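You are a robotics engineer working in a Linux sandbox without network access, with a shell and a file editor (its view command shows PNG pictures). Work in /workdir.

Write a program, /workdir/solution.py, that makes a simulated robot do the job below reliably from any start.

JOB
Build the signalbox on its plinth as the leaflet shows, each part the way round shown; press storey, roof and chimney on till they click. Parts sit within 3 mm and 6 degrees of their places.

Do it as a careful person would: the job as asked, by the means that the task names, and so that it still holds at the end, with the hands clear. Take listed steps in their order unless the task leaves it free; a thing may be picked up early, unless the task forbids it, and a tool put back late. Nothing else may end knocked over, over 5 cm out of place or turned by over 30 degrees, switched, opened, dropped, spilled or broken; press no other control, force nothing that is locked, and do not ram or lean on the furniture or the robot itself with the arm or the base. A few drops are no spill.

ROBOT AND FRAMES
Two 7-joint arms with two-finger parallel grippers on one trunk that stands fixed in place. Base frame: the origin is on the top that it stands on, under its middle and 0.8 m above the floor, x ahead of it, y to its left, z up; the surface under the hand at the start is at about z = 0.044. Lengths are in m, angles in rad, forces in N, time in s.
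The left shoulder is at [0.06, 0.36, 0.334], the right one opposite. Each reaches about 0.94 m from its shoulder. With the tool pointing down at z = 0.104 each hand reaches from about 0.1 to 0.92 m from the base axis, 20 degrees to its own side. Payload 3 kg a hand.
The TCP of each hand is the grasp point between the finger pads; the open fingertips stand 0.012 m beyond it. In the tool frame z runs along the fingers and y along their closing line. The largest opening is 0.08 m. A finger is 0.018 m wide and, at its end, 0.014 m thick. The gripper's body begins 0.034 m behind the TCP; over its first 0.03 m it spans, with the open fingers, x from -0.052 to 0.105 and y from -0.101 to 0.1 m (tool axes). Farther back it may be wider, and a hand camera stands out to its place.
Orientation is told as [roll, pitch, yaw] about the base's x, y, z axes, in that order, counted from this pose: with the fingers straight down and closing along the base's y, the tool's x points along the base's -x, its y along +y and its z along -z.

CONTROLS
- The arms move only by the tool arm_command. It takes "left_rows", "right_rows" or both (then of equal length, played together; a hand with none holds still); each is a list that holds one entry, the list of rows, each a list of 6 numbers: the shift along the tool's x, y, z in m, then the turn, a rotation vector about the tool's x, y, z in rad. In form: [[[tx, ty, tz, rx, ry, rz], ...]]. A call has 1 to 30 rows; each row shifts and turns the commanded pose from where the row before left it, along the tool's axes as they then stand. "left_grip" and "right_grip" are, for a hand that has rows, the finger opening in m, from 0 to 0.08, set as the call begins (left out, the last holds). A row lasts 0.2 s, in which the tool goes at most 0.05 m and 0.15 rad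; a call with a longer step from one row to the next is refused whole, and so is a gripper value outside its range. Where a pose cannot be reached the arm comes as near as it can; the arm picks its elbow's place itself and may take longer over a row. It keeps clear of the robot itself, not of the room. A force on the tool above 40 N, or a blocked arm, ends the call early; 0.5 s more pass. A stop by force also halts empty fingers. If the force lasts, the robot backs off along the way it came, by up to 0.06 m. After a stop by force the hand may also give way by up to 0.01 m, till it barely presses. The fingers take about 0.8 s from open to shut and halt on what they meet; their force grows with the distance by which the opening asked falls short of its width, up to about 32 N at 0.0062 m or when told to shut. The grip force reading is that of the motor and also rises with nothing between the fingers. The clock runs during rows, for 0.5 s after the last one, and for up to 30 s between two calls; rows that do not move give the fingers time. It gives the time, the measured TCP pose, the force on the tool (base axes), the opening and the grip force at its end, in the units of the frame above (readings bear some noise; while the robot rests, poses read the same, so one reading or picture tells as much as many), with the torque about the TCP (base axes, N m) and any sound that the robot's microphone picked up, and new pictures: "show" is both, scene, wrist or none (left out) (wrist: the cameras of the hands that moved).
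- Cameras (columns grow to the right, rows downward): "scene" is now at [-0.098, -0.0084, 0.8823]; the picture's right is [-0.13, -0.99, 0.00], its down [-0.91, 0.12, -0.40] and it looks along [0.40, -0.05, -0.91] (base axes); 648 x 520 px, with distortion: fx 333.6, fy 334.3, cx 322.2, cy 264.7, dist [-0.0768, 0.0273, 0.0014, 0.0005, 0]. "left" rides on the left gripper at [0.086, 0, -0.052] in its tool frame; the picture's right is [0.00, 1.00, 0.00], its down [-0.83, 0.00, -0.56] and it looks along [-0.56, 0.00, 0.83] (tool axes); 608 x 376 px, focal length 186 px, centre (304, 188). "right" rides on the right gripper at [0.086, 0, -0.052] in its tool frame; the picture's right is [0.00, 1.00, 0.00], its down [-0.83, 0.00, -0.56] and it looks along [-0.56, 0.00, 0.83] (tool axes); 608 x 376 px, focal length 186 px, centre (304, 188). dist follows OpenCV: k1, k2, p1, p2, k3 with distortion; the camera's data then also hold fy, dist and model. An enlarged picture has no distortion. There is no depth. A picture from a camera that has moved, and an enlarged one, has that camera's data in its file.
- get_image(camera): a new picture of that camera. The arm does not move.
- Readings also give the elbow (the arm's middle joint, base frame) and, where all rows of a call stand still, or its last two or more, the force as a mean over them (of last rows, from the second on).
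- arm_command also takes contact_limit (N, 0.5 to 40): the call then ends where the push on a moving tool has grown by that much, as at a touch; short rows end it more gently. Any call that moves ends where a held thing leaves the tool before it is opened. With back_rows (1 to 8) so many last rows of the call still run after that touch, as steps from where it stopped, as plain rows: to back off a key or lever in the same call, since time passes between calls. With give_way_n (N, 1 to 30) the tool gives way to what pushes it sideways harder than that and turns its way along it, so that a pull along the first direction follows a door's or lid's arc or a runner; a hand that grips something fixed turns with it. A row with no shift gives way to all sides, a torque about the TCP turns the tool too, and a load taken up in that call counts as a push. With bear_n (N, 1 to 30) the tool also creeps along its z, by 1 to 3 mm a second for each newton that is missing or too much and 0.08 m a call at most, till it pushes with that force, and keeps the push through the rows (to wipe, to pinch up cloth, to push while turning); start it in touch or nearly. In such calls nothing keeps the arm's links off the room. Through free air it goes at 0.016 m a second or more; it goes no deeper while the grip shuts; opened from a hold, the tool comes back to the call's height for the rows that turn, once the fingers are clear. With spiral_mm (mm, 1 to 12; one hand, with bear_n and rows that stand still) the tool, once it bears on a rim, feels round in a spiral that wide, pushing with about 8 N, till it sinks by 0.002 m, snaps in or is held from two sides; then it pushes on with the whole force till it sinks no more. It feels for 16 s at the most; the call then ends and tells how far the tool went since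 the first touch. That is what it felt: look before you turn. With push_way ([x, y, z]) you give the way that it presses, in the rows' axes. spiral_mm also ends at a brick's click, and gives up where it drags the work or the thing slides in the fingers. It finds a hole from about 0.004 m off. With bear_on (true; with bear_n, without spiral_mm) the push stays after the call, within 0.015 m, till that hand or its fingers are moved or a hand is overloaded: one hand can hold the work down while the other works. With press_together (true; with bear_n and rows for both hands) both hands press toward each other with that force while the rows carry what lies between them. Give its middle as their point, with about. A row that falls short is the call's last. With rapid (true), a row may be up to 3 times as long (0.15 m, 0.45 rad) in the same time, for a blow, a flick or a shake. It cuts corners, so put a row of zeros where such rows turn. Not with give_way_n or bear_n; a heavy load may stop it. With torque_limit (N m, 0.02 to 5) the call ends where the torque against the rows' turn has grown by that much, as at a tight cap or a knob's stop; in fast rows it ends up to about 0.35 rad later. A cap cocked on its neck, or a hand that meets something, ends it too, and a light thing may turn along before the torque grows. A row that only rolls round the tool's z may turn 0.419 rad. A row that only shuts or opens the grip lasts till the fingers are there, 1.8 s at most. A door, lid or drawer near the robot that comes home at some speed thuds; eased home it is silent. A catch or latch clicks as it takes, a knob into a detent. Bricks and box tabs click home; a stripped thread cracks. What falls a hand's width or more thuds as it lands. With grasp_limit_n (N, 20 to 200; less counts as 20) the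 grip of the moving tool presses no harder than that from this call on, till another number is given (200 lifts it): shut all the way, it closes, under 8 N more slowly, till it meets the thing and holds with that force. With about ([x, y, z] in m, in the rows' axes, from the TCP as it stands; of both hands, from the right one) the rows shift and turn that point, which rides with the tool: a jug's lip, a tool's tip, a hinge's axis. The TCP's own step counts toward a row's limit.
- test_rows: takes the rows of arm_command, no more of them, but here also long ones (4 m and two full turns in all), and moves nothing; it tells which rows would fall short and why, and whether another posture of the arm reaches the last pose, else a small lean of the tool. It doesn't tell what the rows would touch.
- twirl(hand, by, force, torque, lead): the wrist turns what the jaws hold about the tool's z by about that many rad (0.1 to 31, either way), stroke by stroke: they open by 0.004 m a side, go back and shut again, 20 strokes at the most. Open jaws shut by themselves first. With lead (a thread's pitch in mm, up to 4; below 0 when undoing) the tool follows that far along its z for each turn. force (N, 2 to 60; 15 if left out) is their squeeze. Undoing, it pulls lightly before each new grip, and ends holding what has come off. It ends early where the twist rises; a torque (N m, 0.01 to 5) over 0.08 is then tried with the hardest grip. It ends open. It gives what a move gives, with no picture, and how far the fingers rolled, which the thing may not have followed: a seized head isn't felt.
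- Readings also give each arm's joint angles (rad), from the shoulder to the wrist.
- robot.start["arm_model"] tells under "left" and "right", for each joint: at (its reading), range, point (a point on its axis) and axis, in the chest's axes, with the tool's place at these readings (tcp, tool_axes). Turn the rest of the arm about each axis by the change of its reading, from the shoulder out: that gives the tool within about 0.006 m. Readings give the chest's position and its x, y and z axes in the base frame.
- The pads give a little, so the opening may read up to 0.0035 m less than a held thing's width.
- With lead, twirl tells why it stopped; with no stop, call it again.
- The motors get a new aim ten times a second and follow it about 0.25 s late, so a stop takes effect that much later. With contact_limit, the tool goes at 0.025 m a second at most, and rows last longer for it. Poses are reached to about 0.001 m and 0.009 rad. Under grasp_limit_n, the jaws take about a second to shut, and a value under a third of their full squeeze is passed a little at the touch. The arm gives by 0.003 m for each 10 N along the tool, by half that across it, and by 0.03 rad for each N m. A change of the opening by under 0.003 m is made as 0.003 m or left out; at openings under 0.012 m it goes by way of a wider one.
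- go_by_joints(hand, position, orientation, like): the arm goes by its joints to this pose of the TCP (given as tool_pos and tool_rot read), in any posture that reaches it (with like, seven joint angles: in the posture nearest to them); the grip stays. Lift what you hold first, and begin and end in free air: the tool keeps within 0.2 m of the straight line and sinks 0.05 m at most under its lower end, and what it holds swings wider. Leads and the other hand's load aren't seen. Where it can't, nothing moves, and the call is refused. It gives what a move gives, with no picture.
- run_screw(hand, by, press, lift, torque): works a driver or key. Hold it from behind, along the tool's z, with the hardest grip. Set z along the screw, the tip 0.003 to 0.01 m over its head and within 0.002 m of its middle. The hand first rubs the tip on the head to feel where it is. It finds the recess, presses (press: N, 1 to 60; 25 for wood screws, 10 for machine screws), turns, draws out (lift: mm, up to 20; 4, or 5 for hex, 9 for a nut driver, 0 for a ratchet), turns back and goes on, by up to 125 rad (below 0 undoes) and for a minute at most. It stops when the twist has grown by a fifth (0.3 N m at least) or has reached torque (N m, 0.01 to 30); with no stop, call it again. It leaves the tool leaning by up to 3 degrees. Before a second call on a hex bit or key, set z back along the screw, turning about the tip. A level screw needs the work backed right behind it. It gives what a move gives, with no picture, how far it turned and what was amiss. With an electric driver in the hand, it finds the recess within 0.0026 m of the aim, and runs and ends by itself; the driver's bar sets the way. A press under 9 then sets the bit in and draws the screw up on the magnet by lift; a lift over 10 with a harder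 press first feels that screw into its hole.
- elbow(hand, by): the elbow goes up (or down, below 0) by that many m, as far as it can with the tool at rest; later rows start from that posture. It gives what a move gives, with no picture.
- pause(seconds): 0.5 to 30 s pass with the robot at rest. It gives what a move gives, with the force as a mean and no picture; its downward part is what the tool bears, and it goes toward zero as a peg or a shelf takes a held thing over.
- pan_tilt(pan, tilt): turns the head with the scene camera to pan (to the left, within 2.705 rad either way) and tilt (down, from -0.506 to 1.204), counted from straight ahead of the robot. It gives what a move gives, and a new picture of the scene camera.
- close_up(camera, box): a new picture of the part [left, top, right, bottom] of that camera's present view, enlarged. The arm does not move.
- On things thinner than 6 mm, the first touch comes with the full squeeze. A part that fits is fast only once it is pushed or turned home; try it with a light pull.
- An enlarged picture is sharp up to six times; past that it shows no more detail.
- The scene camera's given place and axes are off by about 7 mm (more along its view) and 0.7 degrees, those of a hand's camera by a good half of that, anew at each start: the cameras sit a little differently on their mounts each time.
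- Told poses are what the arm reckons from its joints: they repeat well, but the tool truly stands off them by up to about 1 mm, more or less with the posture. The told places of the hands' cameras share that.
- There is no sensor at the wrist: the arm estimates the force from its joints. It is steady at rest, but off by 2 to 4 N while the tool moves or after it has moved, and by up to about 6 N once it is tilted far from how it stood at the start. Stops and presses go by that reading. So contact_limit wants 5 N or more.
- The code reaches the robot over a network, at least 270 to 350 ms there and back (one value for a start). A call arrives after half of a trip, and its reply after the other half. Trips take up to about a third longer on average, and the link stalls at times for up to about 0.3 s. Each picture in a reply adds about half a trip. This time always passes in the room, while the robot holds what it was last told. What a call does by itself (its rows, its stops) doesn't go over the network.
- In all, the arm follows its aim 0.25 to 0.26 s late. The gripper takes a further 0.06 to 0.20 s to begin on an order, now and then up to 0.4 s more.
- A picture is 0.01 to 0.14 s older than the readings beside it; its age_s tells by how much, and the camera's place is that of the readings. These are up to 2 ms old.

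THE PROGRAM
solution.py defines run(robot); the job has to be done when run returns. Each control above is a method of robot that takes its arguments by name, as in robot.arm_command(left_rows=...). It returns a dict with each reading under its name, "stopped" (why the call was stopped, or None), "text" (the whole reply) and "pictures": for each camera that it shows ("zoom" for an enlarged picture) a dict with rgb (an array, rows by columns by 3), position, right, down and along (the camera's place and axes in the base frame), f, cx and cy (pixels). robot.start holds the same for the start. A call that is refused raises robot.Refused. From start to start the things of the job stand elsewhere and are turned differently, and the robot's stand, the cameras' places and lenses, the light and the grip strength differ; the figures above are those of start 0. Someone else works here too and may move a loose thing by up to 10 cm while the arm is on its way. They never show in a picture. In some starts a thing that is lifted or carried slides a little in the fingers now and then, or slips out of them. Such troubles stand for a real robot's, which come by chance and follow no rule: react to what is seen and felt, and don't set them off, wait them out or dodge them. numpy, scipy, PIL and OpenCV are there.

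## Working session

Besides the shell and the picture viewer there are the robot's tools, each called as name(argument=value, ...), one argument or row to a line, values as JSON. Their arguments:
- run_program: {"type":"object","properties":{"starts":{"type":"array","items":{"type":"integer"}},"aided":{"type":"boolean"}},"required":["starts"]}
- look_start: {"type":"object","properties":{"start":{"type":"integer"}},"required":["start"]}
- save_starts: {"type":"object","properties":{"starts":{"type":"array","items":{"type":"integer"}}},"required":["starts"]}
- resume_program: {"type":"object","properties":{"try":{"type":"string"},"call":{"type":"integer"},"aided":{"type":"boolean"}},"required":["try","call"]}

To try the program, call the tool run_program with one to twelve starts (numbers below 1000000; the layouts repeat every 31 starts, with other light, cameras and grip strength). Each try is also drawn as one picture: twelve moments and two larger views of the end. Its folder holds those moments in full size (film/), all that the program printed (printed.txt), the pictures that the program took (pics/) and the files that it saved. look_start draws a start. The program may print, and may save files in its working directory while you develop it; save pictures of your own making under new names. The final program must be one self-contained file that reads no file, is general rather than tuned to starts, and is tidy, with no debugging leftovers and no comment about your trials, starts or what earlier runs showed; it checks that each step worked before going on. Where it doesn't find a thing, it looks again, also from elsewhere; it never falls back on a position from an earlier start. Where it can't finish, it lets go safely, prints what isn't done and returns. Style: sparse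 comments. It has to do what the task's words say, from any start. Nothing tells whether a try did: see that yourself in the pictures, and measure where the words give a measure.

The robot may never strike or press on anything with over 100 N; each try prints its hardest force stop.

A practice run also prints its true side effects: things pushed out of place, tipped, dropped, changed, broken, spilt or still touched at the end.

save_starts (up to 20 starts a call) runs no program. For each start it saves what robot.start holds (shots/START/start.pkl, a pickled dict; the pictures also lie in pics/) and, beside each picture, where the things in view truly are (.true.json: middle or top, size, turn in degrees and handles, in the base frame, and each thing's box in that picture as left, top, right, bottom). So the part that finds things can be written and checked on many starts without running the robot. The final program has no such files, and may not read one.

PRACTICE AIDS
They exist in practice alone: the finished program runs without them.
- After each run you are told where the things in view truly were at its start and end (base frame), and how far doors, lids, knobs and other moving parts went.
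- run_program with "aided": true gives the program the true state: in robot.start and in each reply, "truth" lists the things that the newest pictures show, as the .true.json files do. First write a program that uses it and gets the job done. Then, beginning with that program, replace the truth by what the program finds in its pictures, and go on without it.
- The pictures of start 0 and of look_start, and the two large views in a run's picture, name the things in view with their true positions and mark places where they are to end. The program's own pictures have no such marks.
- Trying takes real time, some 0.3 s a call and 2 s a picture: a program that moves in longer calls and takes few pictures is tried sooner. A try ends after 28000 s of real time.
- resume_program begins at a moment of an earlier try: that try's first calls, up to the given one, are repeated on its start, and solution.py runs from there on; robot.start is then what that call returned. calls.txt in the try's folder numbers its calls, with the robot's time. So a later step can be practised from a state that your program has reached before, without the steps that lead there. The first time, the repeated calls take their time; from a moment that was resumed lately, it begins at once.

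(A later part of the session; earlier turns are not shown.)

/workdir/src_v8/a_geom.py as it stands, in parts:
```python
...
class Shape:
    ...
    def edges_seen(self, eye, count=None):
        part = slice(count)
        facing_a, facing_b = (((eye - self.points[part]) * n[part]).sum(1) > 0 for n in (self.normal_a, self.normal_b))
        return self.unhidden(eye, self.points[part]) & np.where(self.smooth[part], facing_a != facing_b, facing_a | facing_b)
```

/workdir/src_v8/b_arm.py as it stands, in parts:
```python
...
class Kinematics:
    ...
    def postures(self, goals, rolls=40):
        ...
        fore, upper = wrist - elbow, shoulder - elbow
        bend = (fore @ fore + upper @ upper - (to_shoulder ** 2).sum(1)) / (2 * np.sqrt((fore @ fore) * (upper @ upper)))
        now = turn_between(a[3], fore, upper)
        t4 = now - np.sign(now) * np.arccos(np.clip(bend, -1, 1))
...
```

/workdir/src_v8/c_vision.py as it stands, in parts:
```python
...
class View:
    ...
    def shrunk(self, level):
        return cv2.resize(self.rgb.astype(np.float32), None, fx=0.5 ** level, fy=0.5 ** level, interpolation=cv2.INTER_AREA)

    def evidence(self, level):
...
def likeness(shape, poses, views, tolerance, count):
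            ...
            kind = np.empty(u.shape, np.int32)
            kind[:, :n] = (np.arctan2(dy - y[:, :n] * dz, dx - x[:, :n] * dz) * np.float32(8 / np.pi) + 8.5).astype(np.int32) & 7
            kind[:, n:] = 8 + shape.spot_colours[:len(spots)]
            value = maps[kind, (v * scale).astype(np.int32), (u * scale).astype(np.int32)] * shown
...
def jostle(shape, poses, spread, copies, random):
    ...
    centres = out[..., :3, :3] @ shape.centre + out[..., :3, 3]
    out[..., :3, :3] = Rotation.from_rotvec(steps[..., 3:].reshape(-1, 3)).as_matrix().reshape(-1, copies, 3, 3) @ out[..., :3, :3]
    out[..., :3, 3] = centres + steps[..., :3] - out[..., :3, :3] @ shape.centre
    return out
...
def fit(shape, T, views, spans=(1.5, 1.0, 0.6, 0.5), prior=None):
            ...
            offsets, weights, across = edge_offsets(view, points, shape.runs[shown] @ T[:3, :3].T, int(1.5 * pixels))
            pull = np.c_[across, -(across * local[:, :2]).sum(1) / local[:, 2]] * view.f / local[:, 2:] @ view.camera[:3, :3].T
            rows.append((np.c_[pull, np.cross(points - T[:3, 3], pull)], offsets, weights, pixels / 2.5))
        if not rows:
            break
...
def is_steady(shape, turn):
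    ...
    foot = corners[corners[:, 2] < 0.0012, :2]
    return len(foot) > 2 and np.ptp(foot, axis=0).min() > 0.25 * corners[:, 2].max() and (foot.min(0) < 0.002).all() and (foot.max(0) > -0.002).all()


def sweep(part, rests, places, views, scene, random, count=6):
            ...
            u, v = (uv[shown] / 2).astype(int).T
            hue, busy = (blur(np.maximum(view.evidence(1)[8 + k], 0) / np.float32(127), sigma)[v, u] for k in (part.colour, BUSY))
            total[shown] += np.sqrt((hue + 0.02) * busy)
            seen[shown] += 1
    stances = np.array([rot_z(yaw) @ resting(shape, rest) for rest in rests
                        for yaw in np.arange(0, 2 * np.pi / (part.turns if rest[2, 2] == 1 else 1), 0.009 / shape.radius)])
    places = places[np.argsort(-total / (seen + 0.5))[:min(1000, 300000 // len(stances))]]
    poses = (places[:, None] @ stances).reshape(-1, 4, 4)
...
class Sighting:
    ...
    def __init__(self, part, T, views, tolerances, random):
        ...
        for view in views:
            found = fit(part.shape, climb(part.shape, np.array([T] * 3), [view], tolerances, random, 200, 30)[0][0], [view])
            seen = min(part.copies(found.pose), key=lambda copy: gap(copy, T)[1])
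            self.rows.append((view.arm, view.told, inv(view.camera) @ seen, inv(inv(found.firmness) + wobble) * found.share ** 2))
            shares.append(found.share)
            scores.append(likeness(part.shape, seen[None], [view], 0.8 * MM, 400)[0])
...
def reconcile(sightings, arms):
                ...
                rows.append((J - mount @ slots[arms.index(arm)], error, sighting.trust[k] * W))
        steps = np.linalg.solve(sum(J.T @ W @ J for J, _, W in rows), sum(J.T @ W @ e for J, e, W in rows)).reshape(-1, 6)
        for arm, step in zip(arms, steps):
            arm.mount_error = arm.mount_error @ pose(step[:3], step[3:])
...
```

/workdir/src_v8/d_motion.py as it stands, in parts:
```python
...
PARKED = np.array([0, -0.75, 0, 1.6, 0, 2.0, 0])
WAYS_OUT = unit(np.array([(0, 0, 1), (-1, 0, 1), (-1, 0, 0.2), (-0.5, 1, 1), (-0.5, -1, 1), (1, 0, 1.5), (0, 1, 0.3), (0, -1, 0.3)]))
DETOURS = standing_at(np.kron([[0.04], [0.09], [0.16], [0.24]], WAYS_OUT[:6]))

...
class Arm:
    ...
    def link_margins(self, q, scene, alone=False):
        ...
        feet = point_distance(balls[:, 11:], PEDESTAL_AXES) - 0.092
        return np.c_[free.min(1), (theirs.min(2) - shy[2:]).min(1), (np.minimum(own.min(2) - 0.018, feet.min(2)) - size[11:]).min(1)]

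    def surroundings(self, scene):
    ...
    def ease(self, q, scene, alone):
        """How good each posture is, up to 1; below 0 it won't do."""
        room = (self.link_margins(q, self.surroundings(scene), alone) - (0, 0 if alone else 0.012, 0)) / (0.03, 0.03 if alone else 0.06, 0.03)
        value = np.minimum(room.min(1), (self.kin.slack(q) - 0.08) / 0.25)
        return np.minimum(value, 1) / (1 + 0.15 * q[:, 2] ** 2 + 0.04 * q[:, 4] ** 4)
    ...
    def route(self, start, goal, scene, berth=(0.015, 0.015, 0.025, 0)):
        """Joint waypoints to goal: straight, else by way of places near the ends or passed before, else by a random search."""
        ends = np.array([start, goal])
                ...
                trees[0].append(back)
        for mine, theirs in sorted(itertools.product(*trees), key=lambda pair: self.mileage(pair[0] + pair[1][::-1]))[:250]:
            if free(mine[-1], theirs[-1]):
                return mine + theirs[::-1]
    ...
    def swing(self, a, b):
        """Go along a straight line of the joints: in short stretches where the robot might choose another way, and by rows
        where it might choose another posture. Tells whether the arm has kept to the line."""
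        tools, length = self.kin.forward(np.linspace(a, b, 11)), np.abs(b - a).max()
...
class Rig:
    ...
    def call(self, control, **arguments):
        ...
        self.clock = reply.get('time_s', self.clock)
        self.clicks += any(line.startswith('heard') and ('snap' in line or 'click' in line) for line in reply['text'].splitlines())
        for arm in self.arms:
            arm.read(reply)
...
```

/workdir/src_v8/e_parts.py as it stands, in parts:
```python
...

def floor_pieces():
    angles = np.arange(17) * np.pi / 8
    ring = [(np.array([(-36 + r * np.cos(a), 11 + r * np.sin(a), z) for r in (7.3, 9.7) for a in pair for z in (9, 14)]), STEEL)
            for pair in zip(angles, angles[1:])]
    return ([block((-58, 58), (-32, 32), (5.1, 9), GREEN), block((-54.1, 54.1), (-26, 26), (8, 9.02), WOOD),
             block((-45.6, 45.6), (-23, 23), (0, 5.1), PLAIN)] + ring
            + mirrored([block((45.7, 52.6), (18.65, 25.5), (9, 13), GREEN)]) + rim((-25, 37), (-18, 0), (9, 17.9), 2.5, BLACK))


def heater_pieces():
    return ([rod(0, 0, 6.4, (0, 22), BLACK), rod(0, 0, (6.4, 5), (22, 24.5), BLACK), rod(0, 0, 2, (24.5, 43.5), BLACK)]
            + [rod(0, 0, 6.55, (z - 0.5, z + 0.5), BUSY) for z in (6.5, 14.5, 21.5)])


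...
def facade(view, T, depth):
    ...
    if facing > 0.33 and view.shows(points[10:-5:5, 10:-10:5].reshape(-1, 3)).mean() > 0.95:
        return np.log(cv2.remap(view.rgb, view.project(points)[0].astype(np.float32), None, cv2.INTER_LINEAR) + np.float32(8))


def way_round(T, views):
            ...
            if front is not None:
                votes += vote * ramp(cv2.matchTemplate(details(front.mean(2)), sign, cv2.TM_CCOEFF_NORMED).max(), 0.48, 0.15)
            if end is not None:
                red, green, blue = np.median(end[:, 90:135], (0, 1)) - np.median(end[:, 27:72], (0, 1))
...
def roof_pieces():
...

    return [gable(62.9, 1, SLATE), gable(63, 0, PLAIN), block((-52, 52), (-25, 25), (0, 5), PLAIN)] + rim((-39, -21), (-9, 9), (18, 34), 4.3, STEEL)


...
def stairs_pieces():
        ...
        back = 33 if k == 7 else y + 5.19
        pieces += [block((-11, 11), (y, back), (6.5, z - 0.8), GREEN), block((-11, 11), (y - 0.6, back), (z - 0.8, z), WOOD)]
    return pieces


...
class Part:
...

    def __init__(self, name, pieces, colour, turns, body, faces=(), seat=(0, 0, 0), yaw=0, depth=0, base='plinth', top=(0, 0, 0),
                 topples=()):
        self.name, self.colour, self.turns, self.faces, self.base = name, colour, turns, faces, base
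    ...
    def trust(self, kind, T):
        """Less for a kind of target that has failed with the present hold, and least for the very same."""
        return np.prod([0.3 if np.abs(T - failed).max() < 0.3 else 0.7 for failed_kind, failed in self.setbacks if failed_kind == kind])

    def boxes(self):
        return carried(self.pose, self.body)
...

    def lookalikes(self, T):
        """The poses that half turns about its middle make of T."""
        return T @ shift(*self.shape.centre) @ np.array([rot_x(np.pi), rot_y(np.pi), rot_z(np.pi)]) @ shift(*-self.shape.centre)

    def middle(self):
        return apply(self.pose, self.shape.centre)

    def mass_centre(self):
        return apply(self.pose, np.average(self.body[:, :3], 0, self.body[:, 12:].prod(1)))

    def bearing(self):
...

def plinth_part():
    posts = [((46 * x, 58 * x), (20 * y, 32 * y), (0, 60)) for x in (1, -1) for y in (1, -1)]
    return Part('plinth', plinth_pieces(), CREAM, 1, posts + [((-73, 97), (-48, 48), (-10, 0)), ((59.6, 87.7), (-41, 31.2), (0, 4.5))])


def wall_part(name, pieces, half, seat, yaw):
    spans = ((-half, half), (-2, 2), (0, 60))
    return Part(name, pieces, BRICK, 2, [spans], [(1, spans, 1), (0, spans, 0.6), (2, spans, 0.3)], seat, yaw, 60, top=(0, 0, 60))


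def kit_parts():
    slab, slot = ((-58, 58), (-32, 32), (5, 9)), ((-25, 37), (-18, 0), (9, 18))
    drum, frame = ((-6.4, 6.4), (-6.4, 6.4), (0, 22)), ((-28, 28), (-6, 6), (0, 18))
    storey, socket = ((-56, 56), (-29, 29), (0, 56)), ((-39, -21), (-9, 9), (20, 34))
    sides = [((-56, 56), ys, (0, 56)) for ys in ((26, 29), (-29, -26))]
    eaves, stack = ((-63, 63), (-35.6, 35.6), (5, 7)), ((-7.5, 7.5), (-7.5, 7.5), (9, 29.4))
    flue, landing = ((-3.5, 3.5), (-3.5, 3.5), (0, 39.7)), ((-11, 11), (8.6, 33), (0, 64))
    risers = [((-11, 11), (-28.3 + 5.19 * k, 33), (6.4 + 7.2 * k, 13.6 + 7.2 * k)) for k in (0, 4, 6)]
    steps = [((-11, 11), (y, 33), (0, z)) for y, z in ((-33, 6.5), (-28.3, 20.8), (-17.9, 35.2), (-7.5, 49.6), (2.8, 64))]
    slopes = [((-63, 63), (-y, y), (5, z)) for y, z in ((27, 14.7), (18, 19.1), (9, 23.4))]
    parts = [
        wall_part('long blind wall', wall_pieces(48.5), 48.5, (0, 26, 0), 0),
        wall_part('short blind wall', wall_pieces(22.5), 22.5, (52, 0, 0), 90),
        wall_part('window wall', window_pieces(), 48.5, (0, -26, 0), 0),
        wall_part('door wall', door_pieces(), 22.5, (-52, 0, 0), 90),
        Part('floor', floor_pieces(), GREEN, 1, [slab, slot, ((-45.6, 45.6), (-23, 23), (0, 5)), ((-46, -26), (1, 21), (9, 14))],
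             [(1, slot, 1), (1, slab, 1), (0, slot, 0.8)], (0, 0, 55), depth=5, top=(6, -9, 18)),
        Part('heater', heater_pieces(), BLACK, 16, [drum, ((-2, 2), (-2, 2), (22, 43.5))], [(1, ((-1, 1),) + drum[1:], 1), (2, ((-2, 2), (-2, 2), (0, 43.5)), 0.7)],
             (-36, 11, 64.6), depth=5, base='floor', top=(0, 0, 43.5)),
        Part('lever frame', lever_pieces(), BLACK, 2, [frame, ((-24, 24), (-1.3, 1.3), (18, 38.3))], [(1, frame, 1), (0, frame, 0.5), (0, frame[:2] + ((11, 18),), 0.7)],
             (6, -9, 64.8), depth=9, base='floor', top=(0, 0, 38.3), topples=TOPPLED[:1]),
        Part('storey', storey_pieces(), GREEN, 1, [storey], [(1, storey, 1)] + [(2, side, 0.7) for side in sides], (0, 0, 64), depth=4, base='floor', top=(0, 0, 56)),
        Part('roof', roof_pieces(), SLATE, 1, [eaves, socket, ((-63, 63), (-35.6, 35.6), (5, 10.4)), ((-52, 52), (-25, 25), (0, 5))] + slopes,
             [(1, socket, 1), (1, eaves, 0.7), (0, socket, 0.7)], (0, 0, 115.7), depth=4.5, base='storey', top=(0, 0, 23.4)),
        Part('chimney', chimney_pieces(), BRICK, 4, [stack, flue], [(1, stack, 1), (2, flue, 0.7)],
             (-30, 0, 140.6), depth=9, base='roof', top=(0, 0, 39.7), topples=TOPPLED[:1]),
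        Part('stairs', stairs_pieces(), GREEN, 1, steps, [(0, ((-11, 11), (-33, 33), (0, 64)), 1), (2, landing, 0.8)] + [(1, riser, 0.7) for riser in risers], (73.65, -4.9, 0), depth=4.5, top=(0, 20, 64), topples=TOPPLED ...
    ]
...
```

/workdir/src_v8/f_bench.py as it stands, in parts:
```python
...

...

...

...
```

```bash
cd /workdir; cat > tidy1.py <<'E'
from ed import *
sub(A,"""        facing_a, facing_b = (((eye - self.points[part]) * n[part]).sum(1) > 0 for n in (self.normal_a, self.normal_b))
        return self.unhidden(eye, self.points[part]) & np.where(self.smooth[part], facing_a != facing_b, facing_a | facing_b)
""","""        facing_a, facing_b = (((eye - self.points[part]) * n[part]).sum(1) > 0 for n in (self.normal_a, self.normal_b))
        stands_out = np.where(self.smooth[part], facing_a != facing_b, facing_a | facing_b)
        return self.unhidden(eye, self.points[part]) & stands_out
""")
sub(Bm,"""        bend = (fore @ fore + upper @ upper - (to_shoulder ** 2).sum(1)) / (2 * np.sqrt((fore @ fore) * (upper @ upper)))
""","""        lengths = np.linalg.norm([fore, upper], axis=1)
        bend = (lengths @ lengths - (to_shoulder ** 2).sum(1)) / (2 * lengths.prod())
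""")
sub(C,"""        return cv2.resize(self.rgb.astype(np.float32), None, fx=0.5 ** level, fy=0.5 ** level, interpolation=cv2.INTER_AREA)
""","""        scale = 0.5 ** level
        return cv2.resize(self.rgb.astype(np.float32), None, fx=scale, fy=scale, interpolation=cv2.INTER_AREA)
""")
sub(C,"""            kind[:, :n] = (np.arctan2(dy - y[:, :n] * dz, dx - x[:, :n] * dz) * np.float32(8 / np.pi) + 8.5).astype(np.int32) & 7
""","""            direction = np.arctan2(dy - y[:, :n] * dz, dx - x[:, :n] * dz)
            kind[:, :n] = (direction * np.float32(8 / np.pi) + 8.5).astype(np.int32) & 7
""")
sub(C,"""    out[..., :3, :3] = Rotation.from_rotvec(steps[..., 3:].reshape(-1, 3)).as_matrix().reshape(-1, copies, 3, 3) @ out[..., :3, :3]
""","""    turns = Rotation.from_rotvec(steps[..., 3:].reshape(-1, 3)).as_matrix()
    out[..., :3, :3] = turns.reshape(-1, copies, 3, 3) @ out[..., :3, :3]
""")
sub(C,"""            pull = np.c_[across, -(across * local[:, :2]).sum(1) / local[:, 2]] * view.f / local[:, 2:] @ view.camera[:3, :3].T
""","""            pull = np.c_[across, -(across * local[:, :2]).sum(1) / local[:, 2]] * view.f / local[:, 2:]
            pull = pull @ view.camera[:3, :3].T
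""")
sub(C,"""    return len(foot) > 2 and np.ptp(foot, axis=0).min() > 0.25 * corners[:, 2].max() and (foot.min(0) < 0.002).all() and (foot.max(0) > -0.002).all()
""","""    return (len(foot) > 2 and np.ptp(foot, axis=0).min() > 0.25 * corners[:, 2].max()
            and (foot.min(0) < 0.002).all() and (foot.max(0) > -0.002).all())
""")
sub(C,"""            hue, busy = (blur(np.maximum(view.evidence(1)[8 + k], 0) / np.float32(127), sigma)[v, u] for k in (part.colour, BUSY))
""","""            hue, busy = (blur(np.maximum(view.evidence(1)[8 + k], 0) / np.float32(127), sigma)[v, u]
                         for k in (part.colour, BUSY))
""")
sub(C,"""    stances = np.array([rot_z(yaw) @ resting(shape, rest) for rest in rests
                        for yaw in np.arange(0, 2 * np.pi / (part.turns if rest[2, 2] == 1 else 1), 0.009 / shape.radius)])
""","""    stances = np.array([T for rest in rests for T in part.stances(rest, 0.009 / shape.radius)])
""")
sub(E,"""    def lookalikes(self, T):
        \"\"\"The poses that half turns about its middle make of T.\"\"\"
        return T @ shift(*self.shape.centre) @ np.array([rot_x(np.pi), rot_y(np.pi), rot_z(np.pi)]) @ shift(*-self.shape.centre)
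""","""    def lookalikes(self, T):
        \"\"\"The poses that half turns about its middle make of T.\"\"\"
        half_turns = np.array([rot_x(np.pi), rot_y(np.pi), rot_z(np.pi)])
        return T @ shift(*self.shape.centre) @ half_turns @ shift(*-self.shape.centre)

    def stances(self, rest, step):
        \"\"\"Its poses over the origin when it rests so, at headings a step apart.\"\"\"
        yaws = np.arange(0, 2 * np.pi / (self.turns if rest[2, 2] == 1 else 1), step)
        return [rot_z(yaw) @ resting(self.shape, rest) for yaw in yaws]
""")
sub(C,"""            found = fit(part.shape, climb(part.shape, np.array([T] * 3), [view], tolerances, random, 200, 30)[0][0], [view])
            seen = min(part.copies(found.pose), key=lambda copy: gap(copy, T)[1])
            self.rows.append((view.arm, view.told, inv(view.camera) @ seen, inv(inv(found.firmness) + wobble) * found.share ** 2))
""","""            rough = climb(part.shape, np.array([T] * 3), [view], tolerances, random, 200, 30)[0][0]
            found = fit(part.shape, rough, [view])
            seen = min(part.copies(found.pose), key=lambda twin: gap(twin, T)[1])
            firmness = inv(inv(found.firmness) + wobble) * found.share ** 2
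            self.rows.append((view.arm, view.told, inv(view.camera) @ seen, firmness))
""")
sub(C,"""        steps = np.linalg.solve(sum(J.T @ W @ J for J, _, W in rows), sum(J.T @ W @ e for J, e, W in rows)).reshape(-1, 6)
""","""        firmness, push = sum(J.T @ W @ J for J, _, W in rows), sum(J.T @ W @ error for J, error, W in rows)
        steps = np.linalg.solve(firmness, push).reshape(-1, 6)
""")
sub(D,"""(-0.5, -1, 1), (1, 0, 1.5), (0, 1, 0.3), (0, -1, 0.3)]))""","""(-0.5, -1, 1), (1, 0, 1.5),
                          (0, 1, 0.3), (0, -1, 0.3)]))""")
sub(D,"""        return np.c_[free.min(1), (theirs.min(2) - shy[2:]).min(1), (np.minimum(own.min(2) - 0.018, feet.min(2)) - size[11:]).min(1)]
""","""        rest = np.minimum(own.min(2) - 0.018, feet.min(2)) - size[11:]
        return np.c_[free.min(1), (theirs.min(2) - shy[2:]).min(1), rest.min(1)]
""")
sub(D,"""        room = (self.link_margins(q, self.surroundings(scene), alone) - (0, 0 if alone else 0.012, 0)) / (0.03, 0.03 if alone else 0.06, 0.03)
""","""        least, ample = (0, 0.03) if alone else (0.012, 0.06)
        room = (self.link_margins(q, self.surroundings(scene), alone) - (0, least, 0)) / (0.03, ample, 0.03)
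""")
sub(D,"Joint waypoints to goal: straight, else by way of places near the ends or passed before, else by a random search.","Joint waypoints to goal: straight, else by places near the ends or passed before, else by a search.")
sub(D,"""        for mine, theirs in sorted(itertools.product(*trees), key=lambda pair: self.mileage(pair[0] + pair[1][::-1]))[:250]:
""","""        pairs = sorted(itertools.product(*trees), key=lambda pair: self.mileage(pair[0] + pair[1][::-1]))
        for mine, theirs in pairs[:250]:
""")
sub(D,"""Go along a straight line of the joints: in short stretches where the robot might choose another way, and by rows
        where it might choose another posture. Tells whether the arm has kept to the line.""","""Go along a straight line of the joints: in short stretches where the robot might choose another way,
        and by rows where it might choose another posture. Tells whether the arm has kept to the line.""")
sub(D,"""        self.clicks += any(line.startswith('heard') and ('snap' in line or 'click' in line) for line in reply['text'].splitlines())
""","""        sounds = [line for line in reply['text'].splitlines() if line.startswith('heard')]
        self.clicks += any('snap' in sound or 'click' in sound for sound in sounds)
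""")
between(E,"def floor_pieces","def heater_pieces",'''def floor_pieces():
    def arc(angles):
        return np.array([(-36 + r * np.cos(a), 11 + r * np.sin(a), z)
                         for r in (7.3, 9.7) for a in angles for z in (9, 14)]), STEEL

    pieces = [block((-58, 58), (-32, 32), (5.1, 9), GREEN), block((-54.1, 54.1), (-26, 26), (8, 9.02), WOOD),
              block((-45.6, 45.6), (-23, 23), (0, 5.1), PLAIN)]
    pieces += [arc(np.array([k, k + 1]) * np.pi / 8) for k in range(16)]
    pieces += mirrored([block((45.7, 52.6), (18.65, 25.5), (9, 13), GREEN)])
    return pieces + rim((-25, 37), (-18, 0), (9, 17.9), 2.5, BLACK)


''')
sub(E,"""        return np.log(cv2.remap(view.rgb, view.project(points)[0].astype(np.float32), None, cv2.INTER_LINEAR) + np.float32(8))
""","""        pixels = view.project(points)[0].astype(np.float32)
        return np.log(cv2.remap(view.rgb, pixels, None, cv2.INTER_LINEAR) + np.float32(8))
    return None
""")
sub(E,"""                votes += vote * ramp(cv2.matchTemplate(details(front.mean(2)), sign, cv2.TM_CCOEFF_NORMED).max(), 0.48, 0.15)
""","""                match = cv2.matchTemplate(details(front.mean(2)), sign, cv2.TM_CCOEFF_NORMED).max()
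                votes += vote * ramp(match, 0.48, 0.15)
""")
sub(E,"""    return [gable(62.9, 1, SLATE), gable(63, 0, PLAIN), block((-52, 52), (-25, 25), (0, 5), PLAIN)] + rim((-39, -21), (-9, 9), (18, 34), 4.3, STEEL)
""","""    return ([gable(62.9, 1, SLATE), gable(63, 0, PLAIN), block((-52, 52), (-25, 25), (0, 5), PLAIN)]
            + rim((-39, -21), (-9, 9), (18, 34), 4.3, STEEL))
""")
sub(E,"""        pieces += [block((-11, 11), (y, back), (6.5, z - 0.8), GREEN), block((-11, 11), (y - 0.6, back), (z - 0.8, z), WOOD)]
""","""        pieces += [block((-11, 11), (y, back), (6.5, z - 0.8), GREEN),
                   block((-11, 11), (y - 0.6, back), (z - 0.8, z), WOOD)]
""")
sub(E,"""    def __init__(self, name, pieces, colour, turns, body, faces=(), seat=(0, 0, 0), yaw=0, depth=0, base='plinth', top=(0, 0, 0),
                 topples=()):""","""    def __init__(self, name, pieces, colour, turns, body, faces=(), seat=(0, 0, 0), yaw=0, depth=0, base='plinth',
                 top=(0, 0, 0), topples=()):""")
sub(E,"""        return np.prod([0.3 if np.abs(T - failed).max() < 0.3 else 0.7 for failed_kind, failed in self.setbacks if failed_kind == kind])
""","""        return np.prod([0.3 if np.abs(T - failed).max() < 0.3 else 0.7
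                        for failed_kind, failed in self.setbacks if failed_kind == kind])
""")
between(E,"def plinth_part",None,'''def plinth_part():
    body = [((46 * x, 58 * x), (20 * y, 32 * y), (0, 60)) for x in (1, -1) for y in (1, -1)]
    body += [((-73, 97), (-48, 48), (-10, 0)), ((59.6, 87.7), (-41, 31.2), (0, 4.5))]
    return Part('plinth', plinth_pieces(), CREAM, 1, body)


def wall_part(name, pieces, half, seat, yaw):
    spans = ((-half, half), (-2, 2), (0, 60))
    faces = [(1, spans, 1), (0, spans, 0.6), (2, spans, 0.3)]
    return Part(name, pieces, BRICK, 2, [spans], faces, seat, yaw, depth=60, top=(0, 0, 60))


def floor_part():
    slab, slot = ((-58, 58), (-32, 32), (5, 9)), ((-25, 37), (-18, 0), (9, 18))
    body = [slab, slot, ((-45.6, 45.6), (-23, 23), (0, 5)), ((-46, -26), (1, 21), (9, 14))]
    faces = [(1, slot, 1), (1, slab, 1), (0, slot, 0.8)]
    return Part('floor', floor_pieces(), GREEN, 1, body, faces, (0, 0, 55), depth=5, top=(6, -9, 18))


def heater_part():
    body = [((-6.4, 6.4), (-6.4, 6.4), (0, 22)), ((-2, 2), (-2, 2), (22, 43.5))]
    faces = [(1, ((-1, 1), (-6.4, 6.4), (0, 22)), 1), (2, ((-2, 2), (-2, 2), (0, 43.5)), 0.7)]
    return Part('heater', heater_pieces(), BLACK, 16, body, faces, (-36, 11, 64.6), depth=5, base='floor',
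                top=(0, 0, 43.5))


def lever_part():
    frame = ((-28, 28), (-6, 6), (0, 18))
    body = [frame, ((-24, 24), (-1.3, 1.3), (18, 38.3))]
    faces = [(1, frame, 1), (0, frame, 0.5), (0, ((-28, 28), (-6, 6), (11, 18)), 0.7)]
    return Part('lever frame', lever_pieces(), BLACK, 2, body, faces, (6, -9, 64.8), depth=9, base='floor',
                top=(0, 0, 38.3), topples=TOPPLED[:1])


def storey_part():
    whole = ((-56, 56), (-29, 29), (0, 56))
    faces = [(1, whole, 1)] + [(2, ((-56, 56), ys, (0, 56)), 0.7) for ys in ((26, 29), (-29, -26))]
    return Part('storey', storey_pieces(), GREEN, 1, [whole], faces, (0, 0, 64), depth=4, base='floor', top=(0, 0, 56))


def roof_part():
    eaves, socket = ((-63, 63), (-35.6, 35.6), (5, 7)), ((-39, -21), (-9, 9), (20, 34))
    body = [eaves, socket, ((-63, 63), (-35.6, 35.6), (5, 10.4)), ((-52, 52), (-25, 25), (0, 5))]
    body += [((-63, 63), (-y, y), (5, z)) for y, z in ((27, 14.7), (18, 19.1), (9, 23.4))]
    faces = [(1, socket, 1), (1, eaves, 0.7), (0, socket, 0.7)]
    return Part('roof', roof_pieces(), SLATE, 1, body, faces, (0, 0, 115.7), depth=4.5, base='storey', top=(0, 0, 23.4))


def chimney_part():
    stack, flue = ((-7.5, 7.5), (-7.5, 7.5), (9, 29.4)), ((-3.5, 3.5), (-3.5, 3.5), (0, 39.7))
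    return Part('chimney', chimney_pieces(), BRICK, 4, [stack, flue], [(1, stack, 1), (2, flue, 0.7)], (-30, 0, 140.6),
                depth=9, base='roof', top=(0, 0, 39.7), topples=TOPPLED[:1])


def stairs_part():
    """The stairs are set down with their front end on the rim of their pocket, and then pushed back into it."""
    steps = (-33, 6.5), (-28.3, 20.8), (-17.9, 35.2), (-7.5, 49.6), (2.8, 64)
    faces = [(0, ((-11, 11), (-33, 33), (0, 64)), 1), (2, ((-11, 11), (8.6, 33), (0, 64)), 0.8)]
    faces += [(1, ((-11, 11), (-28.3 + 5.19 * k, 33), (6.4 + 7.2 * k, 13.6 + 7.2 * k)), 0.7) for k in (0, 4, 6)]
    stairs = Part('stairs', stairs_pieces(), GREEN, 1, [((-11, 11), (y, 33), (0, z)) for y, z in steps], faces,
                  (73.65, -4.9, 0), depth=4.5, top=(0, 20, 64), topples=TOPPLED[2:4])
    tilt = np.arctan(0.0045 / (0.0664 - STAIRS_SLIDE))
    stairs.set_down = stairs.seat @ shift(y=0.033 - STAIRS_SLIDE) @ rot_x(-tilt) @ shift(y=-0.033)
    return stairs


def kit_parts():
    """The parts in the order of the leaflet."""
    return [wall_part('long blind wall', wall_pieces(48.5), 48.5, (0, 26, 0), 0),
            wall_part('short blind wall', wall_pieces(22.5), 22.5, (52, 0, 0), 90),
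            wall_part('window wall', window_pieces(), 48.5, (0, -26, 0), 0),
            wall_part('door wall', door_pieces(), 22.5, (-52, 0, 0), 90),
            floor_part(), heater_part(), lever_part(), storey_part(), roof_part(), chimney_part(), stairs_part()]
''')
between(F,"GROUND = ","PLAINEST_LAST",'''# Table top and board, and the room to keep out of, as they lie around the plinth.
GROUND = np.array([solid((-900, 900), (-700, 900), (-100, -24)), solid((-251, 549), (-222, 98), (-100, -10))])
FURNISHING = np.array([
    solid((122, 550), (0, 30), (0, 306), shift(0, -0.090, -0.005) @ rot_x(-30 * DEG)),
    solid((122, 550), (-60, 110), (-10, 40)), solid((122, 550), (-25, 110), (40, 100)),
    solid((122, 550), (10, 110), (100, 255)), solid((45, 900), (112, 215), (-24, 80)),
    solid((60, 900), (215, 600), (-24, 150)), solid((380, 650), (130, 330), (-24, 300)),
    solid((-165, 100), (112, 215), (-24, -18)), solid((-162, -102), (131, 195), (-24, 20)),
    solid((-900, 900), (280, 400), (-24, 1200), rot_z(53.3 * DEG)), solid((440, 460), (-182, -162), (-10, 0)),
    *[solid((-162, 100), ys, (-24, -10)) for ys in ((134, 139), (185, 190))],
    *[solid(xs, ys, (-10, -4)) for xs in ((-79, -53), (77, 103)) for ys in ((-54, -28), (28, 54))]])
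PATCHES = [('left', 0.42, 0.25), ('left', 0.23, 0.25), ('left', 0.24, -0.02),
           ('right', 0.24, -0.1), ('right', 0.22, -0.33)]
FAR_PATCHES = [('left', 0.55, 0.12), ('left', 0.28, 0.45), ('left', 0.08, 0.12),
               ('right', 0.08, -0.15), ('right', 0.25, -0.52)]
''')
sub(F,"Bring the camera to the sight of the target that adds most to those from the earlier camera poses, if there is one.","Bring the camera to where it adds most to the earlier sights of the target; tells whether it could.")
sub(F,"""        worth = sight_worth(target, aims[:, :3, 3], np.vstack([blockers, arm.other.bulk()]), [eye[:3, 3] for eye in earlier])
""","""        blockers = np.vstack([blockers, arm.other.bulk()])
        worth = sight_worth(target, aims[:, :3, 3], blockers, [eye[:3, 3] for eye in earlier])
""")
sub(F,"""        while len(views) < count and self.move_to_see(arm, target, distances, slants, blockers, [view.camera for view in [*earlier, *views]]):
            views.append""","""        for _ in range(count):
            eyes = [view.camera for view in [*earlier, *views]]
            if not self.move_to_see(arm, target, distances, slants, blockers, eyes):
                break
            views.append""")
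sub(F,"""                if self.calibrate(self.look(self.left, self.plinth.outline(guess), 0.36, (20, 35, 50), 4, self.things()), guess):
""","""                closer = self.look(self.left, self.plinth.outline(guess), 0.36, (20, 35, 50), 4, self.things())
                if self.calibrate(closer, guess):
""")
sub(F,"""            seen.home, seen.hold = shift(*T[:2, 3], 0.024) @ rot_z(heading(T)), within((1e3, 1e3, 0.3), (0.03, 0.03, 100))
""","""            seen.home = shift(*T[:2, 3], PLINTH_TOP) @ rot_z(heading(T))
            seen.hold = within((1e3, 1e3, 0.3), (0.03, 0.03, 100))
""")
sub(F,"""+ (0, 0, 0.014), []""","""+ (0, 0, BOARD_TOP), []""")
sub(F,"UNEXPLORED = ","BOARD_TOP, PLINTH_TOP = 0.014, 0.024\nUNEXPLORED = ")
sub(F,"""            views += self.look(arm, points + (0, 0, 0.02), 0.42, (5, 20, 32), 2, self.things(*self.parts)) if len(points) else []
""","""            if len(points):
                views += self.look(arm, points + (0, 0, 0.02), 0.42, (5, 20, 32), 2, self.things(*self.parts))
""")
sub(F,"""        walls = [part for part in self.parts if 'wall' in part.name]
        self.racks = np.array([solid(np.multiply((-1, 1), wall.body[0, 12] / MM), (side * 2.5, side * 8), (0, 15), wall.pose)
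                               for wall in walls for side in (1, -1)])
""","""        walls = [(part.pose, part.body[0, 12] / MM) for part in self.parts if 'wall' in part.name]
        self.racks = np.array([solid((-half, half), (side * 2.5, side * 8), (0, 15), T)
                               for T, half in walls for side in (1, -1)])
""")
sub(F,"""            poses, scores = climb(part.shape, np.vstack([[guess], part.lookalikes(guess), found]), shown, [0.003] * 3 + [0.0015] * 3, self.random, 300)
""","""            poses = np.vstack([[guess], part.lookalikes(guess), found])
            poses, scores = climb(part.shape, poses, shown, [0.003] * 3 + [0.0015] * 3, self.random, 300)
""")
sub(F,"""                points, views = around, self.look_at(targets, 0.38 - 0.03 * attempt, (5, 20, 32), 3 + attempt, self.things(*self.parts))
""","""                points = around
                views = self.look_at(targets, 0.38 - 0.03 * attempt, (5, 20, 32), 3 + attempt, self.things(*self.parts))
""")
sub(F,"The storey's shape is the same when it is turned round: look till its sign or its door tells which way it lies.","The storey's shape is the same when turned round: look till its sign or door tells which way it lies.")
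sub(F,"""for y in (-31, -12, 12, 31) if abs(x)""","""for y in (-31, -12, 12, 31)
                         if abs(x)""")
sub(G,"""        ticks = [[span.mean()] if k == axis else np.arange(span[0] + MM / 2, span[1], MM) for k, span in enumerate(spans)]
""","""        ticks = [np.arange(low + MM / 2, high, MM) for low, high in spans]
        ticks[axis] = [spans[axis].mean()]
""")
sub(G,"""    free = (hand_room(grasps.tool, grasps.width + 0.001, part.body, False) > 0) & (hand_room(grasps.tool, None, part.body) > 0.004) & (grasps.merit > 0.1)
    free &= grasps.width < 0.074
""","""    free = (grasps.merit > 0.1) & (grasps.width < 0.074)
    free &= hand_room(grasps.tool, grasps.width + 0.001, part.body, palm=False) > 0
    free &= hand_room(grasps.tool, None, part.body) > 0.004
""")
sub(G,"""        value[k] = np.clip((hand_room(tools[k] @ back, opened(widths[k], PICK_PLAY), boxes) - 0.003) / 0.007, 0, value[k])
""","""        room = hand_room(tools[k] @ back, opened(widths[k], PICK_PLAY), boxes)
        value[k] = np.clip((room - 0.003) / 0.007, 0, value[k])
""")
sub(G,"""for z in range(-9, 31, 3) for a in""","""for z in range(-9, 31, 3)
                       for a in""")
between(H,"MEETINGS = ","SLIDE_STEPS",'''MEETINGS = np.array([shift(x, 0, z) @ rot_z(yaw) @ rot_x(tip) @ rot_y(roll)
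                     for x, z in ((0.25, 0.12), (0.26, 0.2), (0.28, 0.3))
                     for yaw in (-0.5, 0, 0.5) for tip in (-0.4, 0, 0.4) for roll in np.arange(12) * np.pi / 6])
''')
between(H,'        """Poses at which the part may be let go',"    def free_spot",'''        """Poses at which the part may be let go, at its seat or out of the way, with the grasps' fitness there."""
        if part.aside:
            return [(T, self.fitness(part, grasps, T, SEAT_PLAY, 0.001, 0.007, arms)) for T in self.stage_poses(part)]
        heights = (0, 0.006, 0.009, 0.012, 0.015) if part.depth > 0.03 else (0,)
        poses = [(raised(self.plinth.pose @ part.set_down, z), 0.5 - 10 * z if z else 1) for z in heights]
        return [(T, worth * self.fitness(part, grasps, T, SEAT_PLAY, 0.0006, 0.003, arms)) for T, worth in poses]

''')
between(H,'        lying = max(UPRIGHT',"    def entry",'''        def has_stayed(T):
            return any(np.abs(part.copies(T) - former).max((1, 2)).min() < 0.15 and gap(T, former)[0] < 0.04
                       for former in part.stays)

        lying = max(UPRIGHT + TOPPLED, key=lambda rest: rest[2, :3] @ part.pose[2, :3])
        rests = UPRIGHT if lying is UPRIGHT[0] else UPRIGHT + [lying]
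        spot, things = shift(*self.free_spot(part)), self.things(part)
        poses = [spot @ T for rest in rests if is_steady(part.shape, rest) for T in part.stances(rest, np.pi / 4)]
        return [T for T in poses if separation(carried(T[None], part.body), things)[0] > 0.008 and not has_stayed(T)]

''')
sub(H,"""self.fitness(part, grasps, T, SEAT_PLAY, 0.001, 0.007, [arm])) for T, worth in stages]""","""self.fitness(part, grasps, T, SEAT_PLAY, 0.001, 0.007, [arm]))
                    for T, worth in stages]""")
sub(H,"""        best = Target(None, 0, None, None)
""","""        best, opening = NO_TARGET, opened(width, SEAT_PLAY)
""")
sub(H,"""self.way_in(arm, part, T, grasp, opened(width, SEAT_PLAY), self.overhead(part, T))""","""self.way_in(arm, part, T, grasp, opening, self.overhead(part, T))""")
sub(H,"        return Target(None, 0, None, None)\n","        return NO_TARGET\n")
sub(H,"taker', defaults=[None])\n","taker', defaults=[None])\nNO_TARGET = Target(None, 0, None, None)\n")
sub(H,"""            found = (value[k] > 0 and self.set_down(other, part, grasps.tool[k], grasps.width[k], []).kind
                     and self.meet(arm, part, grasp, grasps.tool[k]))
""","""            taken, span = grasps.tool[k], grasps.width[k]
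            suits = value[k] > 0 and self.set_down(other, part, taken, span, []).kind
            found = suits and self.meet(arm, part, grasp, taken)
""")
sub(H,"""Pick(other, T, theirs, grasps.tool[k], opened(grasps.width[k], PICK_PLAY), grasps.tool[k], grasps.width[k])""","""Pick(other, T, theirs, taken, opened(span, PICK_PLAY), taken, span)""")
sub(H,"""            poses = poses[((poses @ tool)[:, 2, 2] < 0.3) & (separation(carried(poses @ tool, hand_boxes(0.08)), scene) > 0.025)]
        (mine, ease), (_, their_ease) = arm.reach(poses @ grasp, scene, True), arm.other.reach(poses @ taken, scene, True)
""","""            tools = poses @ tool
            poses = poses[(tools[:, 2, 2] < 0.3) & (separation(carried(tools, hand_boxes(0.08)), scene) > 0.025)]
        mine, ease = arm.reach(poses @ grasp, scene, True)
        their_ease = arm.other.reach(poses @ taken, scene, True)[1]
""")
sub(H,"The worth of each grasp for passing the part to the other hand, or for putting it down once or twice first.","The worth of each grasp for passing the part to the other hand, or putting it down once or twice first.")
sub(H,"""            value = np.max([value] + [part.patience * worth * fitness for (_, worth), (_, fitness) in zip(part.stages, stages)], axis=0)
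""","""            for (_, worth), (_, fitness) in zip(part.stages, stages):
                value = np.maximum(value, part.patience * worth * fitness)
""")
sub(H,"""                    choice, most = Pick(arm, T, postures[0], approach.tool[k], opening, grasps.tool[k], grasps.width[k], value[best]), worth
""","""                    choice, most = Pick(arm, T, postures[0], approach.tool[k], opening, grasp, width, value[best]), worth
""")
sub(H,"""            opening = opened(approach.width[k], PICK_PLAY)
""","""            grasp, width, opening = grasps.tool[k], grasps.width[k], opened(approach.width[k], PICK_PLAY)
""")
sub(H,"self.destination(arm, part.at(T), grasps.tool[k], grasps.width[k])","self.destination(arm, part.at(T), grasp, width)")
sub(H,"""                    choice, most = Pick(arm, T, postures[0], approach.tool[k], opening, grasp, width, value[best]), worth
""","""                    most = worth
                    choice = Pick(arm, T, postures[0], approach.tool[k], opening, grasp, width, value[best])
""")
sub(H,"""            if not clear.any() or brink < 0 and point_distance(part.mass_centre()[None], board)[0, 0] > max(brink, -0.008) + 0.001:
""","""            overhang = point_distance(part.mass_centre()[None], board)[0, 0]
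            if not clear.any() or brink < 0 and overhang > max(brink, -0.008) + 0.001:
""")
between(H,"                    grip = max(factor *","    def choose_drag",'''                    grip = max(factor * (self.fitness(part, way, moved.pose, PICK_PLAY, 0.002, 0.009)
                                         * way.merit * onward[:, None]).max() for way, factor in ways)
                    room = separation(moved.boxes()[None], things)[0]
                    astray = np.linalg.norm(moved.middle() - part.middle() - travel)
                    effort = (0.15 + 0.005 * k) * (1 + 20 * astray + gap(moved.pose, part.pose)[1])
                    novelty = 0.2 ** sum(np.linalg.norm(moved.middle() - former) < 0.007 for former in part.visited)
                    yield novelty * (np.sqrt(grip) + 0.3 * travel @ outward + 0.02) * (0.02 + room) / effort, travel

''')
sub(H,"""                        postures = arm.reach_around(tools[k], [shift(*0.005 * side) @ tools[k] @ shift(z=-0.04), track[-1]], scene)
""","""                        before = shift(*0.005 * side) @ tools[k] @ shift(z=-0.04)
                        postures = arm.reach_around(tools[k], [before, track[-1]], scene)
""")
sub(I,"""        found = fit(base.shape, base.pose, [view.behind(self.things(base))], (2.5, 1.5, 1, 0.6, 0.5), (base.pose, within(1.2, 0.2)))
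""","""        found = fit(base.shape, base.pose, [view.behind(self.things(base))], NARROWING, (base.pose, within(1.2, 0.2)))
""")
sub(I,"fit(part.shape, T, views, (2.5, 1.5, 1, 0.6, 0.5), (T, firmness))","fit(part.shape, T, views, NARROWING, (T, firmness))")
sub(I,"TIME_ALLOWED = 4000\n","NARROWING = (2.5, 1.5, 1, 0.6, 0.5)\nTIME_ALLOWED = 4000\n")
sub(I,"""        blockers = np.vstack([self.things(part), carried(T @ inv(part.pose), arm.bulk()[:len(PALM) + 6]) if arm.holds else NOTHING])
""","""        hand = carried(T @ inv(part.pose) @ arm.tool, hand_boxes(arm.width)) if arm.holds else NOTHING
        blockers = np.vstack([self.things(part), hand])
""")
sub(I,"""        if gap(goal, arm.tool)[1] > 0.25 or hand_room(goal[None], opened(np.array([arm.span]), SEAT_PLAY), self.scene(arm.holds))[0] < -0.001:
""","""        room = hand_room(goal[None], opened(np.array([arm.span]), SEAT_PLAY), self.scene(arm.holds))[0]
        if gap(goal, arm.tool)[1] > 0.25 or room < -0.001:
""")
sub(I,"""        arm.move(raised(goal, 0.004), step=0.005, contact_limit=9) or arm.move(raised(goal, -0.001), step=0.001, contact_limit=5)
""","""        if not arm.move(raised(goal, 0.004), step=0.005, contact_limit=9):
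            arm.move(raised(goal, -0.001), step=0.001, contact_limit=5)
""")
sub(I,"""            arm.move(raised(arm.aim, 0.012), step=0.004) or arm.move(raised(arm.aim, height - 0.012), step=0.012)
""","""            if not arm.move(raised(arm.aim, 0.012), step=0.004):
                arm.move(raised(arm.aim, height - 0.012), step=0.012)
""")
sub(I,"""        arm.move(arm.aim @ shift(z=-0.03), step=0.008) or arm.move(arm.aim @ shift(z=0.03 - STANDOFF))
""","""        if not arm.move(arm.aim @ shift(z=-0.03), step=0.008):
            arm.move(arm.aim @ shift(z=0.03 - STANDOFF))
""")
sub(I,"""        arm.move(short @ goal, step=0.005, contact_limit=9) or arm.move(goal, step=0.0015, contact_limit=8)
""","""        if not arm.move(short @ goal, step=0.005, contact_limit=9):
            arm.move(goal, step=0.0015, contact_limit=8)
""")
sub(I,"""        if gap(part.pose, taker.pose)[1] > 0.6 or not side_by_side(inv(arm.hold), arm.span, taker.grasp[None], np.array([taker.width]))[0]:
""","""        room = side_by_side(inv(arm.hold), arm.span, taker.grasp[None], np.array([taker.width]))[0]
        if gap(part.pose, taker.pose)[1] > 0.6 or not room:
""")
sub(I,"""                arm.move(arm.aim, arm.aim, shift(*travel) @ arm.aim, step=0.0035, bear_n=6, push_way=(-arm.aim[2, :3]).tolist())
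""","""                downward = (-arm.aim[2, :3]).tolist()
                arm.move(arm.aim, arm.aim, shift(*travel) @ arm.aim, step=0.0035, bear_n=6, push_way=downward)
""")
between(I,"        value = self.fitness(part, ways, T, 0, 0.0005","            if postures:\n                break",'''        value = self.fitness(part, ways, T, 0, 0.0005, 0.006)
        for row, arm in zip(value, self.arms):
            row /= 1 + 0.1 / np.sqrt(np.abs(arm.q - PARKED).sum() + 1e-6)
        short = shift(*(0.004 * unit(travel) + travel))
        for side, turn, k in zip(*np.unravel_index(np.argsort(-value, axis=None)[:8], value.shape)):
            arm, twin, tool = self.arms[side], part.copies(T)[turn], ways.tool[k]
            postures = value[side, turn, k] > 0 and self.way_in(arm, part, short @ twin, tool, ways.width[k], 0)
''')
sub(I,"""        start = arm.aim
        if not arm.move(short @ goal""","""        start, goal = arm.aim, twin @ tool
        if not arm.move(short @ goal""")
sub(I,"""        ways = pushes([shift(*part.top) @ rot_z(yaw) @ DOWN for yaw in ([0] if part.name == 'storey' else np.arange(4) * np.pi / 4)],
                      0.046 if part.name == 'storey' else 0)
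""","""        yaws, opening = ([0], 0.046) if part.name == 'storey' else (np.arange(4) * np.pi / 4, 0)
        ways = pushes([shift(*part.top) @ rot_z(yaw) @ DOWN for yaw in yaws], opening)
""")
sub(I,"""        ways = pushes([shift(0.005, -0.0283 + 0.00519 * k, 0.0136 + 0.0072 * k) @ rot_z(yaw * DEG) @ rot_x((54 + lean) * DEG)
                       @ shift(z=0.009 * np.sin(lean * DEG)) @ DOWN @ rot_z(roll * DEG)
                       for k in (1, 2) for yaw in (-8, 0) for lean in (6, 12) for roll in (75, 90, 105)])
""","""        treads = [shift(0.005, -0.0283 + 0.00519 * k, 0.0136 + 0.0072 * k) for k in (1, 2)]
        ways = pushes([tread @ rot_z(yaw * DEG) @ rot_x((54 + lean) * DEG) @ shift(z=0.009 * np.sin(lean * DEG))
                       @ DOWN @ rot_z(roll * DEG)
                       for tread in treads for yaw in (-8, 0) for lean in (6, 12) for roll in (75, 90, 105)])
""")
sub(I,"""            elif attempt < 2 and part.name == 'stairs' and abs(apply(inv(self.seat_of(part)), part.pose[:3, 3])[0]) < 0.003:
""","""            elif attempt < 2 and part.name == 'stairs' and abs((inv(self.seat_of(part)) @ part.pose)[0, 3]) < 0.003:
""")
sub(I,"The first part that isn't in place. After a fall, what fell is sought, and what stands loosely on the floor is checked again.","The first part that isn't in place. After a fall, seek what fell and check the loose fittings again.")
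sub(I,"        part.name == 'storey' and self.note('way round', way_round(found.pose, views))\n","")
sub(I,"self.note('lower', arm.move(ready @ inv(hold), step=0.005, contact_limit=10))","arm.move(ready @ inv(hold), step=0.005, contact_limit=10)")
E
python3 tidy1.py && awk 'length($0)>120 && !/self\.note\(/ {print FILENAME":"FNR": "$0}' src/*.py; cat t4.py; head -20 dev.py | cut -c1-200
```

```text
from off import *
notes=[];B.note=lambda *w: notes.append(w)
def timed(arm,goal,scene):
    try: P=arm.route(arm.way_out(arm.q,scene),arm.way_out(goal,scene),scene);L=arm.mileage(P);o=('(%.1fm)'%L if arm.holds and L>0.8 else '')+('F' if abs(goal[4])>1.9 else '')
    except NoWay: o='**NOWAY'
    else: arm.trail=arm.trail[-6:]+P
    arm.q=goal;arm.tool=arm.kin.forward(goal)[0]
    return o
def home(a): a.holds=None;a.q=PARKED;a.tool=a.kin.forward(PARKED)[0]
def trial(p):
    o=p.name[:5];t0=time.process_time()
    for rep in range(4):
        try:
            c=B.choose_grasp(p)
            if not c or c.value<DOUBTFUL:
                ob=None if p.aside else B.obstacle(p)
                if ob: ob.aside=True;o+=' {'+trial(ob)+'}';ob.aside=False;continue
                d=B.choose_drag(p,0.002 if c else 0)
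                if d: p.visited+=[p.middle(),p.middle()+d.travel];o+=' drag'+d.arm.name[0]+str(np.round(d.travel[:2]*1e3))+'top'*(d.side is UP);p.pose=shift(*d.travel)@p.pose;continue
                c=B.choose_grasp(p)
                if not c: raise Trouble()
            arm,p.pose,q,ap,op,g,w,_=c;o+=' %s%.2g%s'%(arm.name[0].upper(),notes[-1][2],'k%d'%notes[-1][4] if notes[-1][4] else '');arm.width=op
            o+=timed(arm,q,B.scene())
            arm.q=arm.kin.follow(raised(p.pose@ap,B.overhead(p,p.pose))[None],[q],10)[0][0];arm.width=w;arm.holds,arm.hold=p,inv(g)
            t=B.destination(arm,p,g,w)
            if t.kind=='meeting':
                o+='>m'+timed(arm,t.posture,B.scene(p));p.pose=t.pose;k=t.taker;k.arm.width=k.opening;o+='+'+timed(k.arm,k.posture,B.scene())+'@%.2f'%apply(t.pose,p.shape.centre)[2]
                home(arm);arm=k.arm;arm.q=arm.kin.follow((t.pose@k.grasp)[None],[k.posture],10)[0][0];arm.holds,arm.hold,arm.width=p,inv(k.grasp),k.width
                t=B.destination(arm,p,k.grasp,k.width)
            if not t.kind: o+='**NOSET';break
            o+='>'+t.kind[:2]+timed(arm,t.posture,B.scene(p))
        except Trouble as e: o+=' **NOGRASP';break
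        finally:
            for a in B.arms: home(a)
        p.pose=t.pose;p.patience*=0.7
        if t.kind=='seat': break
    return o+' [%.0fs]'%(time.process_time()-t0)
if __name__=='__main__':
  for s in eval(sys.argv[1]):
    layout(s);out=[]
    for p in B.parts:
        if len(sys.argv)<3 or any(k in p.name for k in sys.argv[2:]): out.append(trial(p))
        p.pose=B.seat_of(p)
    print(s,'|'.join(out),flush=True)
import pickle,sys,os
exec(open('/workdir/src/a_geom.py').read())
np.set_printoptions(precision=3,suppress=True,linewidth=160)
def load(run): return pickle.load(open(f'/workdir/runs/{run}/log.pkl','rb'))
class V:
    def __init__(s,l):
        p=l['pic'];s.l=l;s.hand=l['cam'];s.rgb=p['rgb'];s.f=p['f'];s.c=np.array([p['cx'],p['cy']])-HALF
        C=np.eye(4);C[:3,:3]=Rotation.from_matrix(np.c_[p['right'],p['down'],p['along']]).as_matrix();C[:3,3]=p['position'];s.told=C
        s.img=cv2.GaussianBlur(np.sqrt(s.rgb.astype(np.float32)/255+0.01),(0,0),0.8);s.fix=np.eye(4)
    @property
    def T(s): return s.told@s.fix
    def proj(s,P):
        q=apply(inv(s.T),P);return q[:,:2]/q[:,2:]*s.f+s.c
    def ray(s,uv): return s.T[:3,:3]@np.r_[(np.array(uv)-s.c)/s.f,1]
HALF=0.5
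def visible(sh,T,v): return sh.edges_seen(apply(inv(T),v.T[:3,3]))
def draw(v,items,scale=2,crop=True,gain=1.4,margin=25):
    im=cv2.resize(np.clip(255*(v.rgb[...,::-1]/255.)**(1/gain),0,255).astype(np.uint8),None,fx=scale,fy=scale,interpolation=cv2.INTER_CUBIC)
    allp=[]
    for sh,T in items:
```

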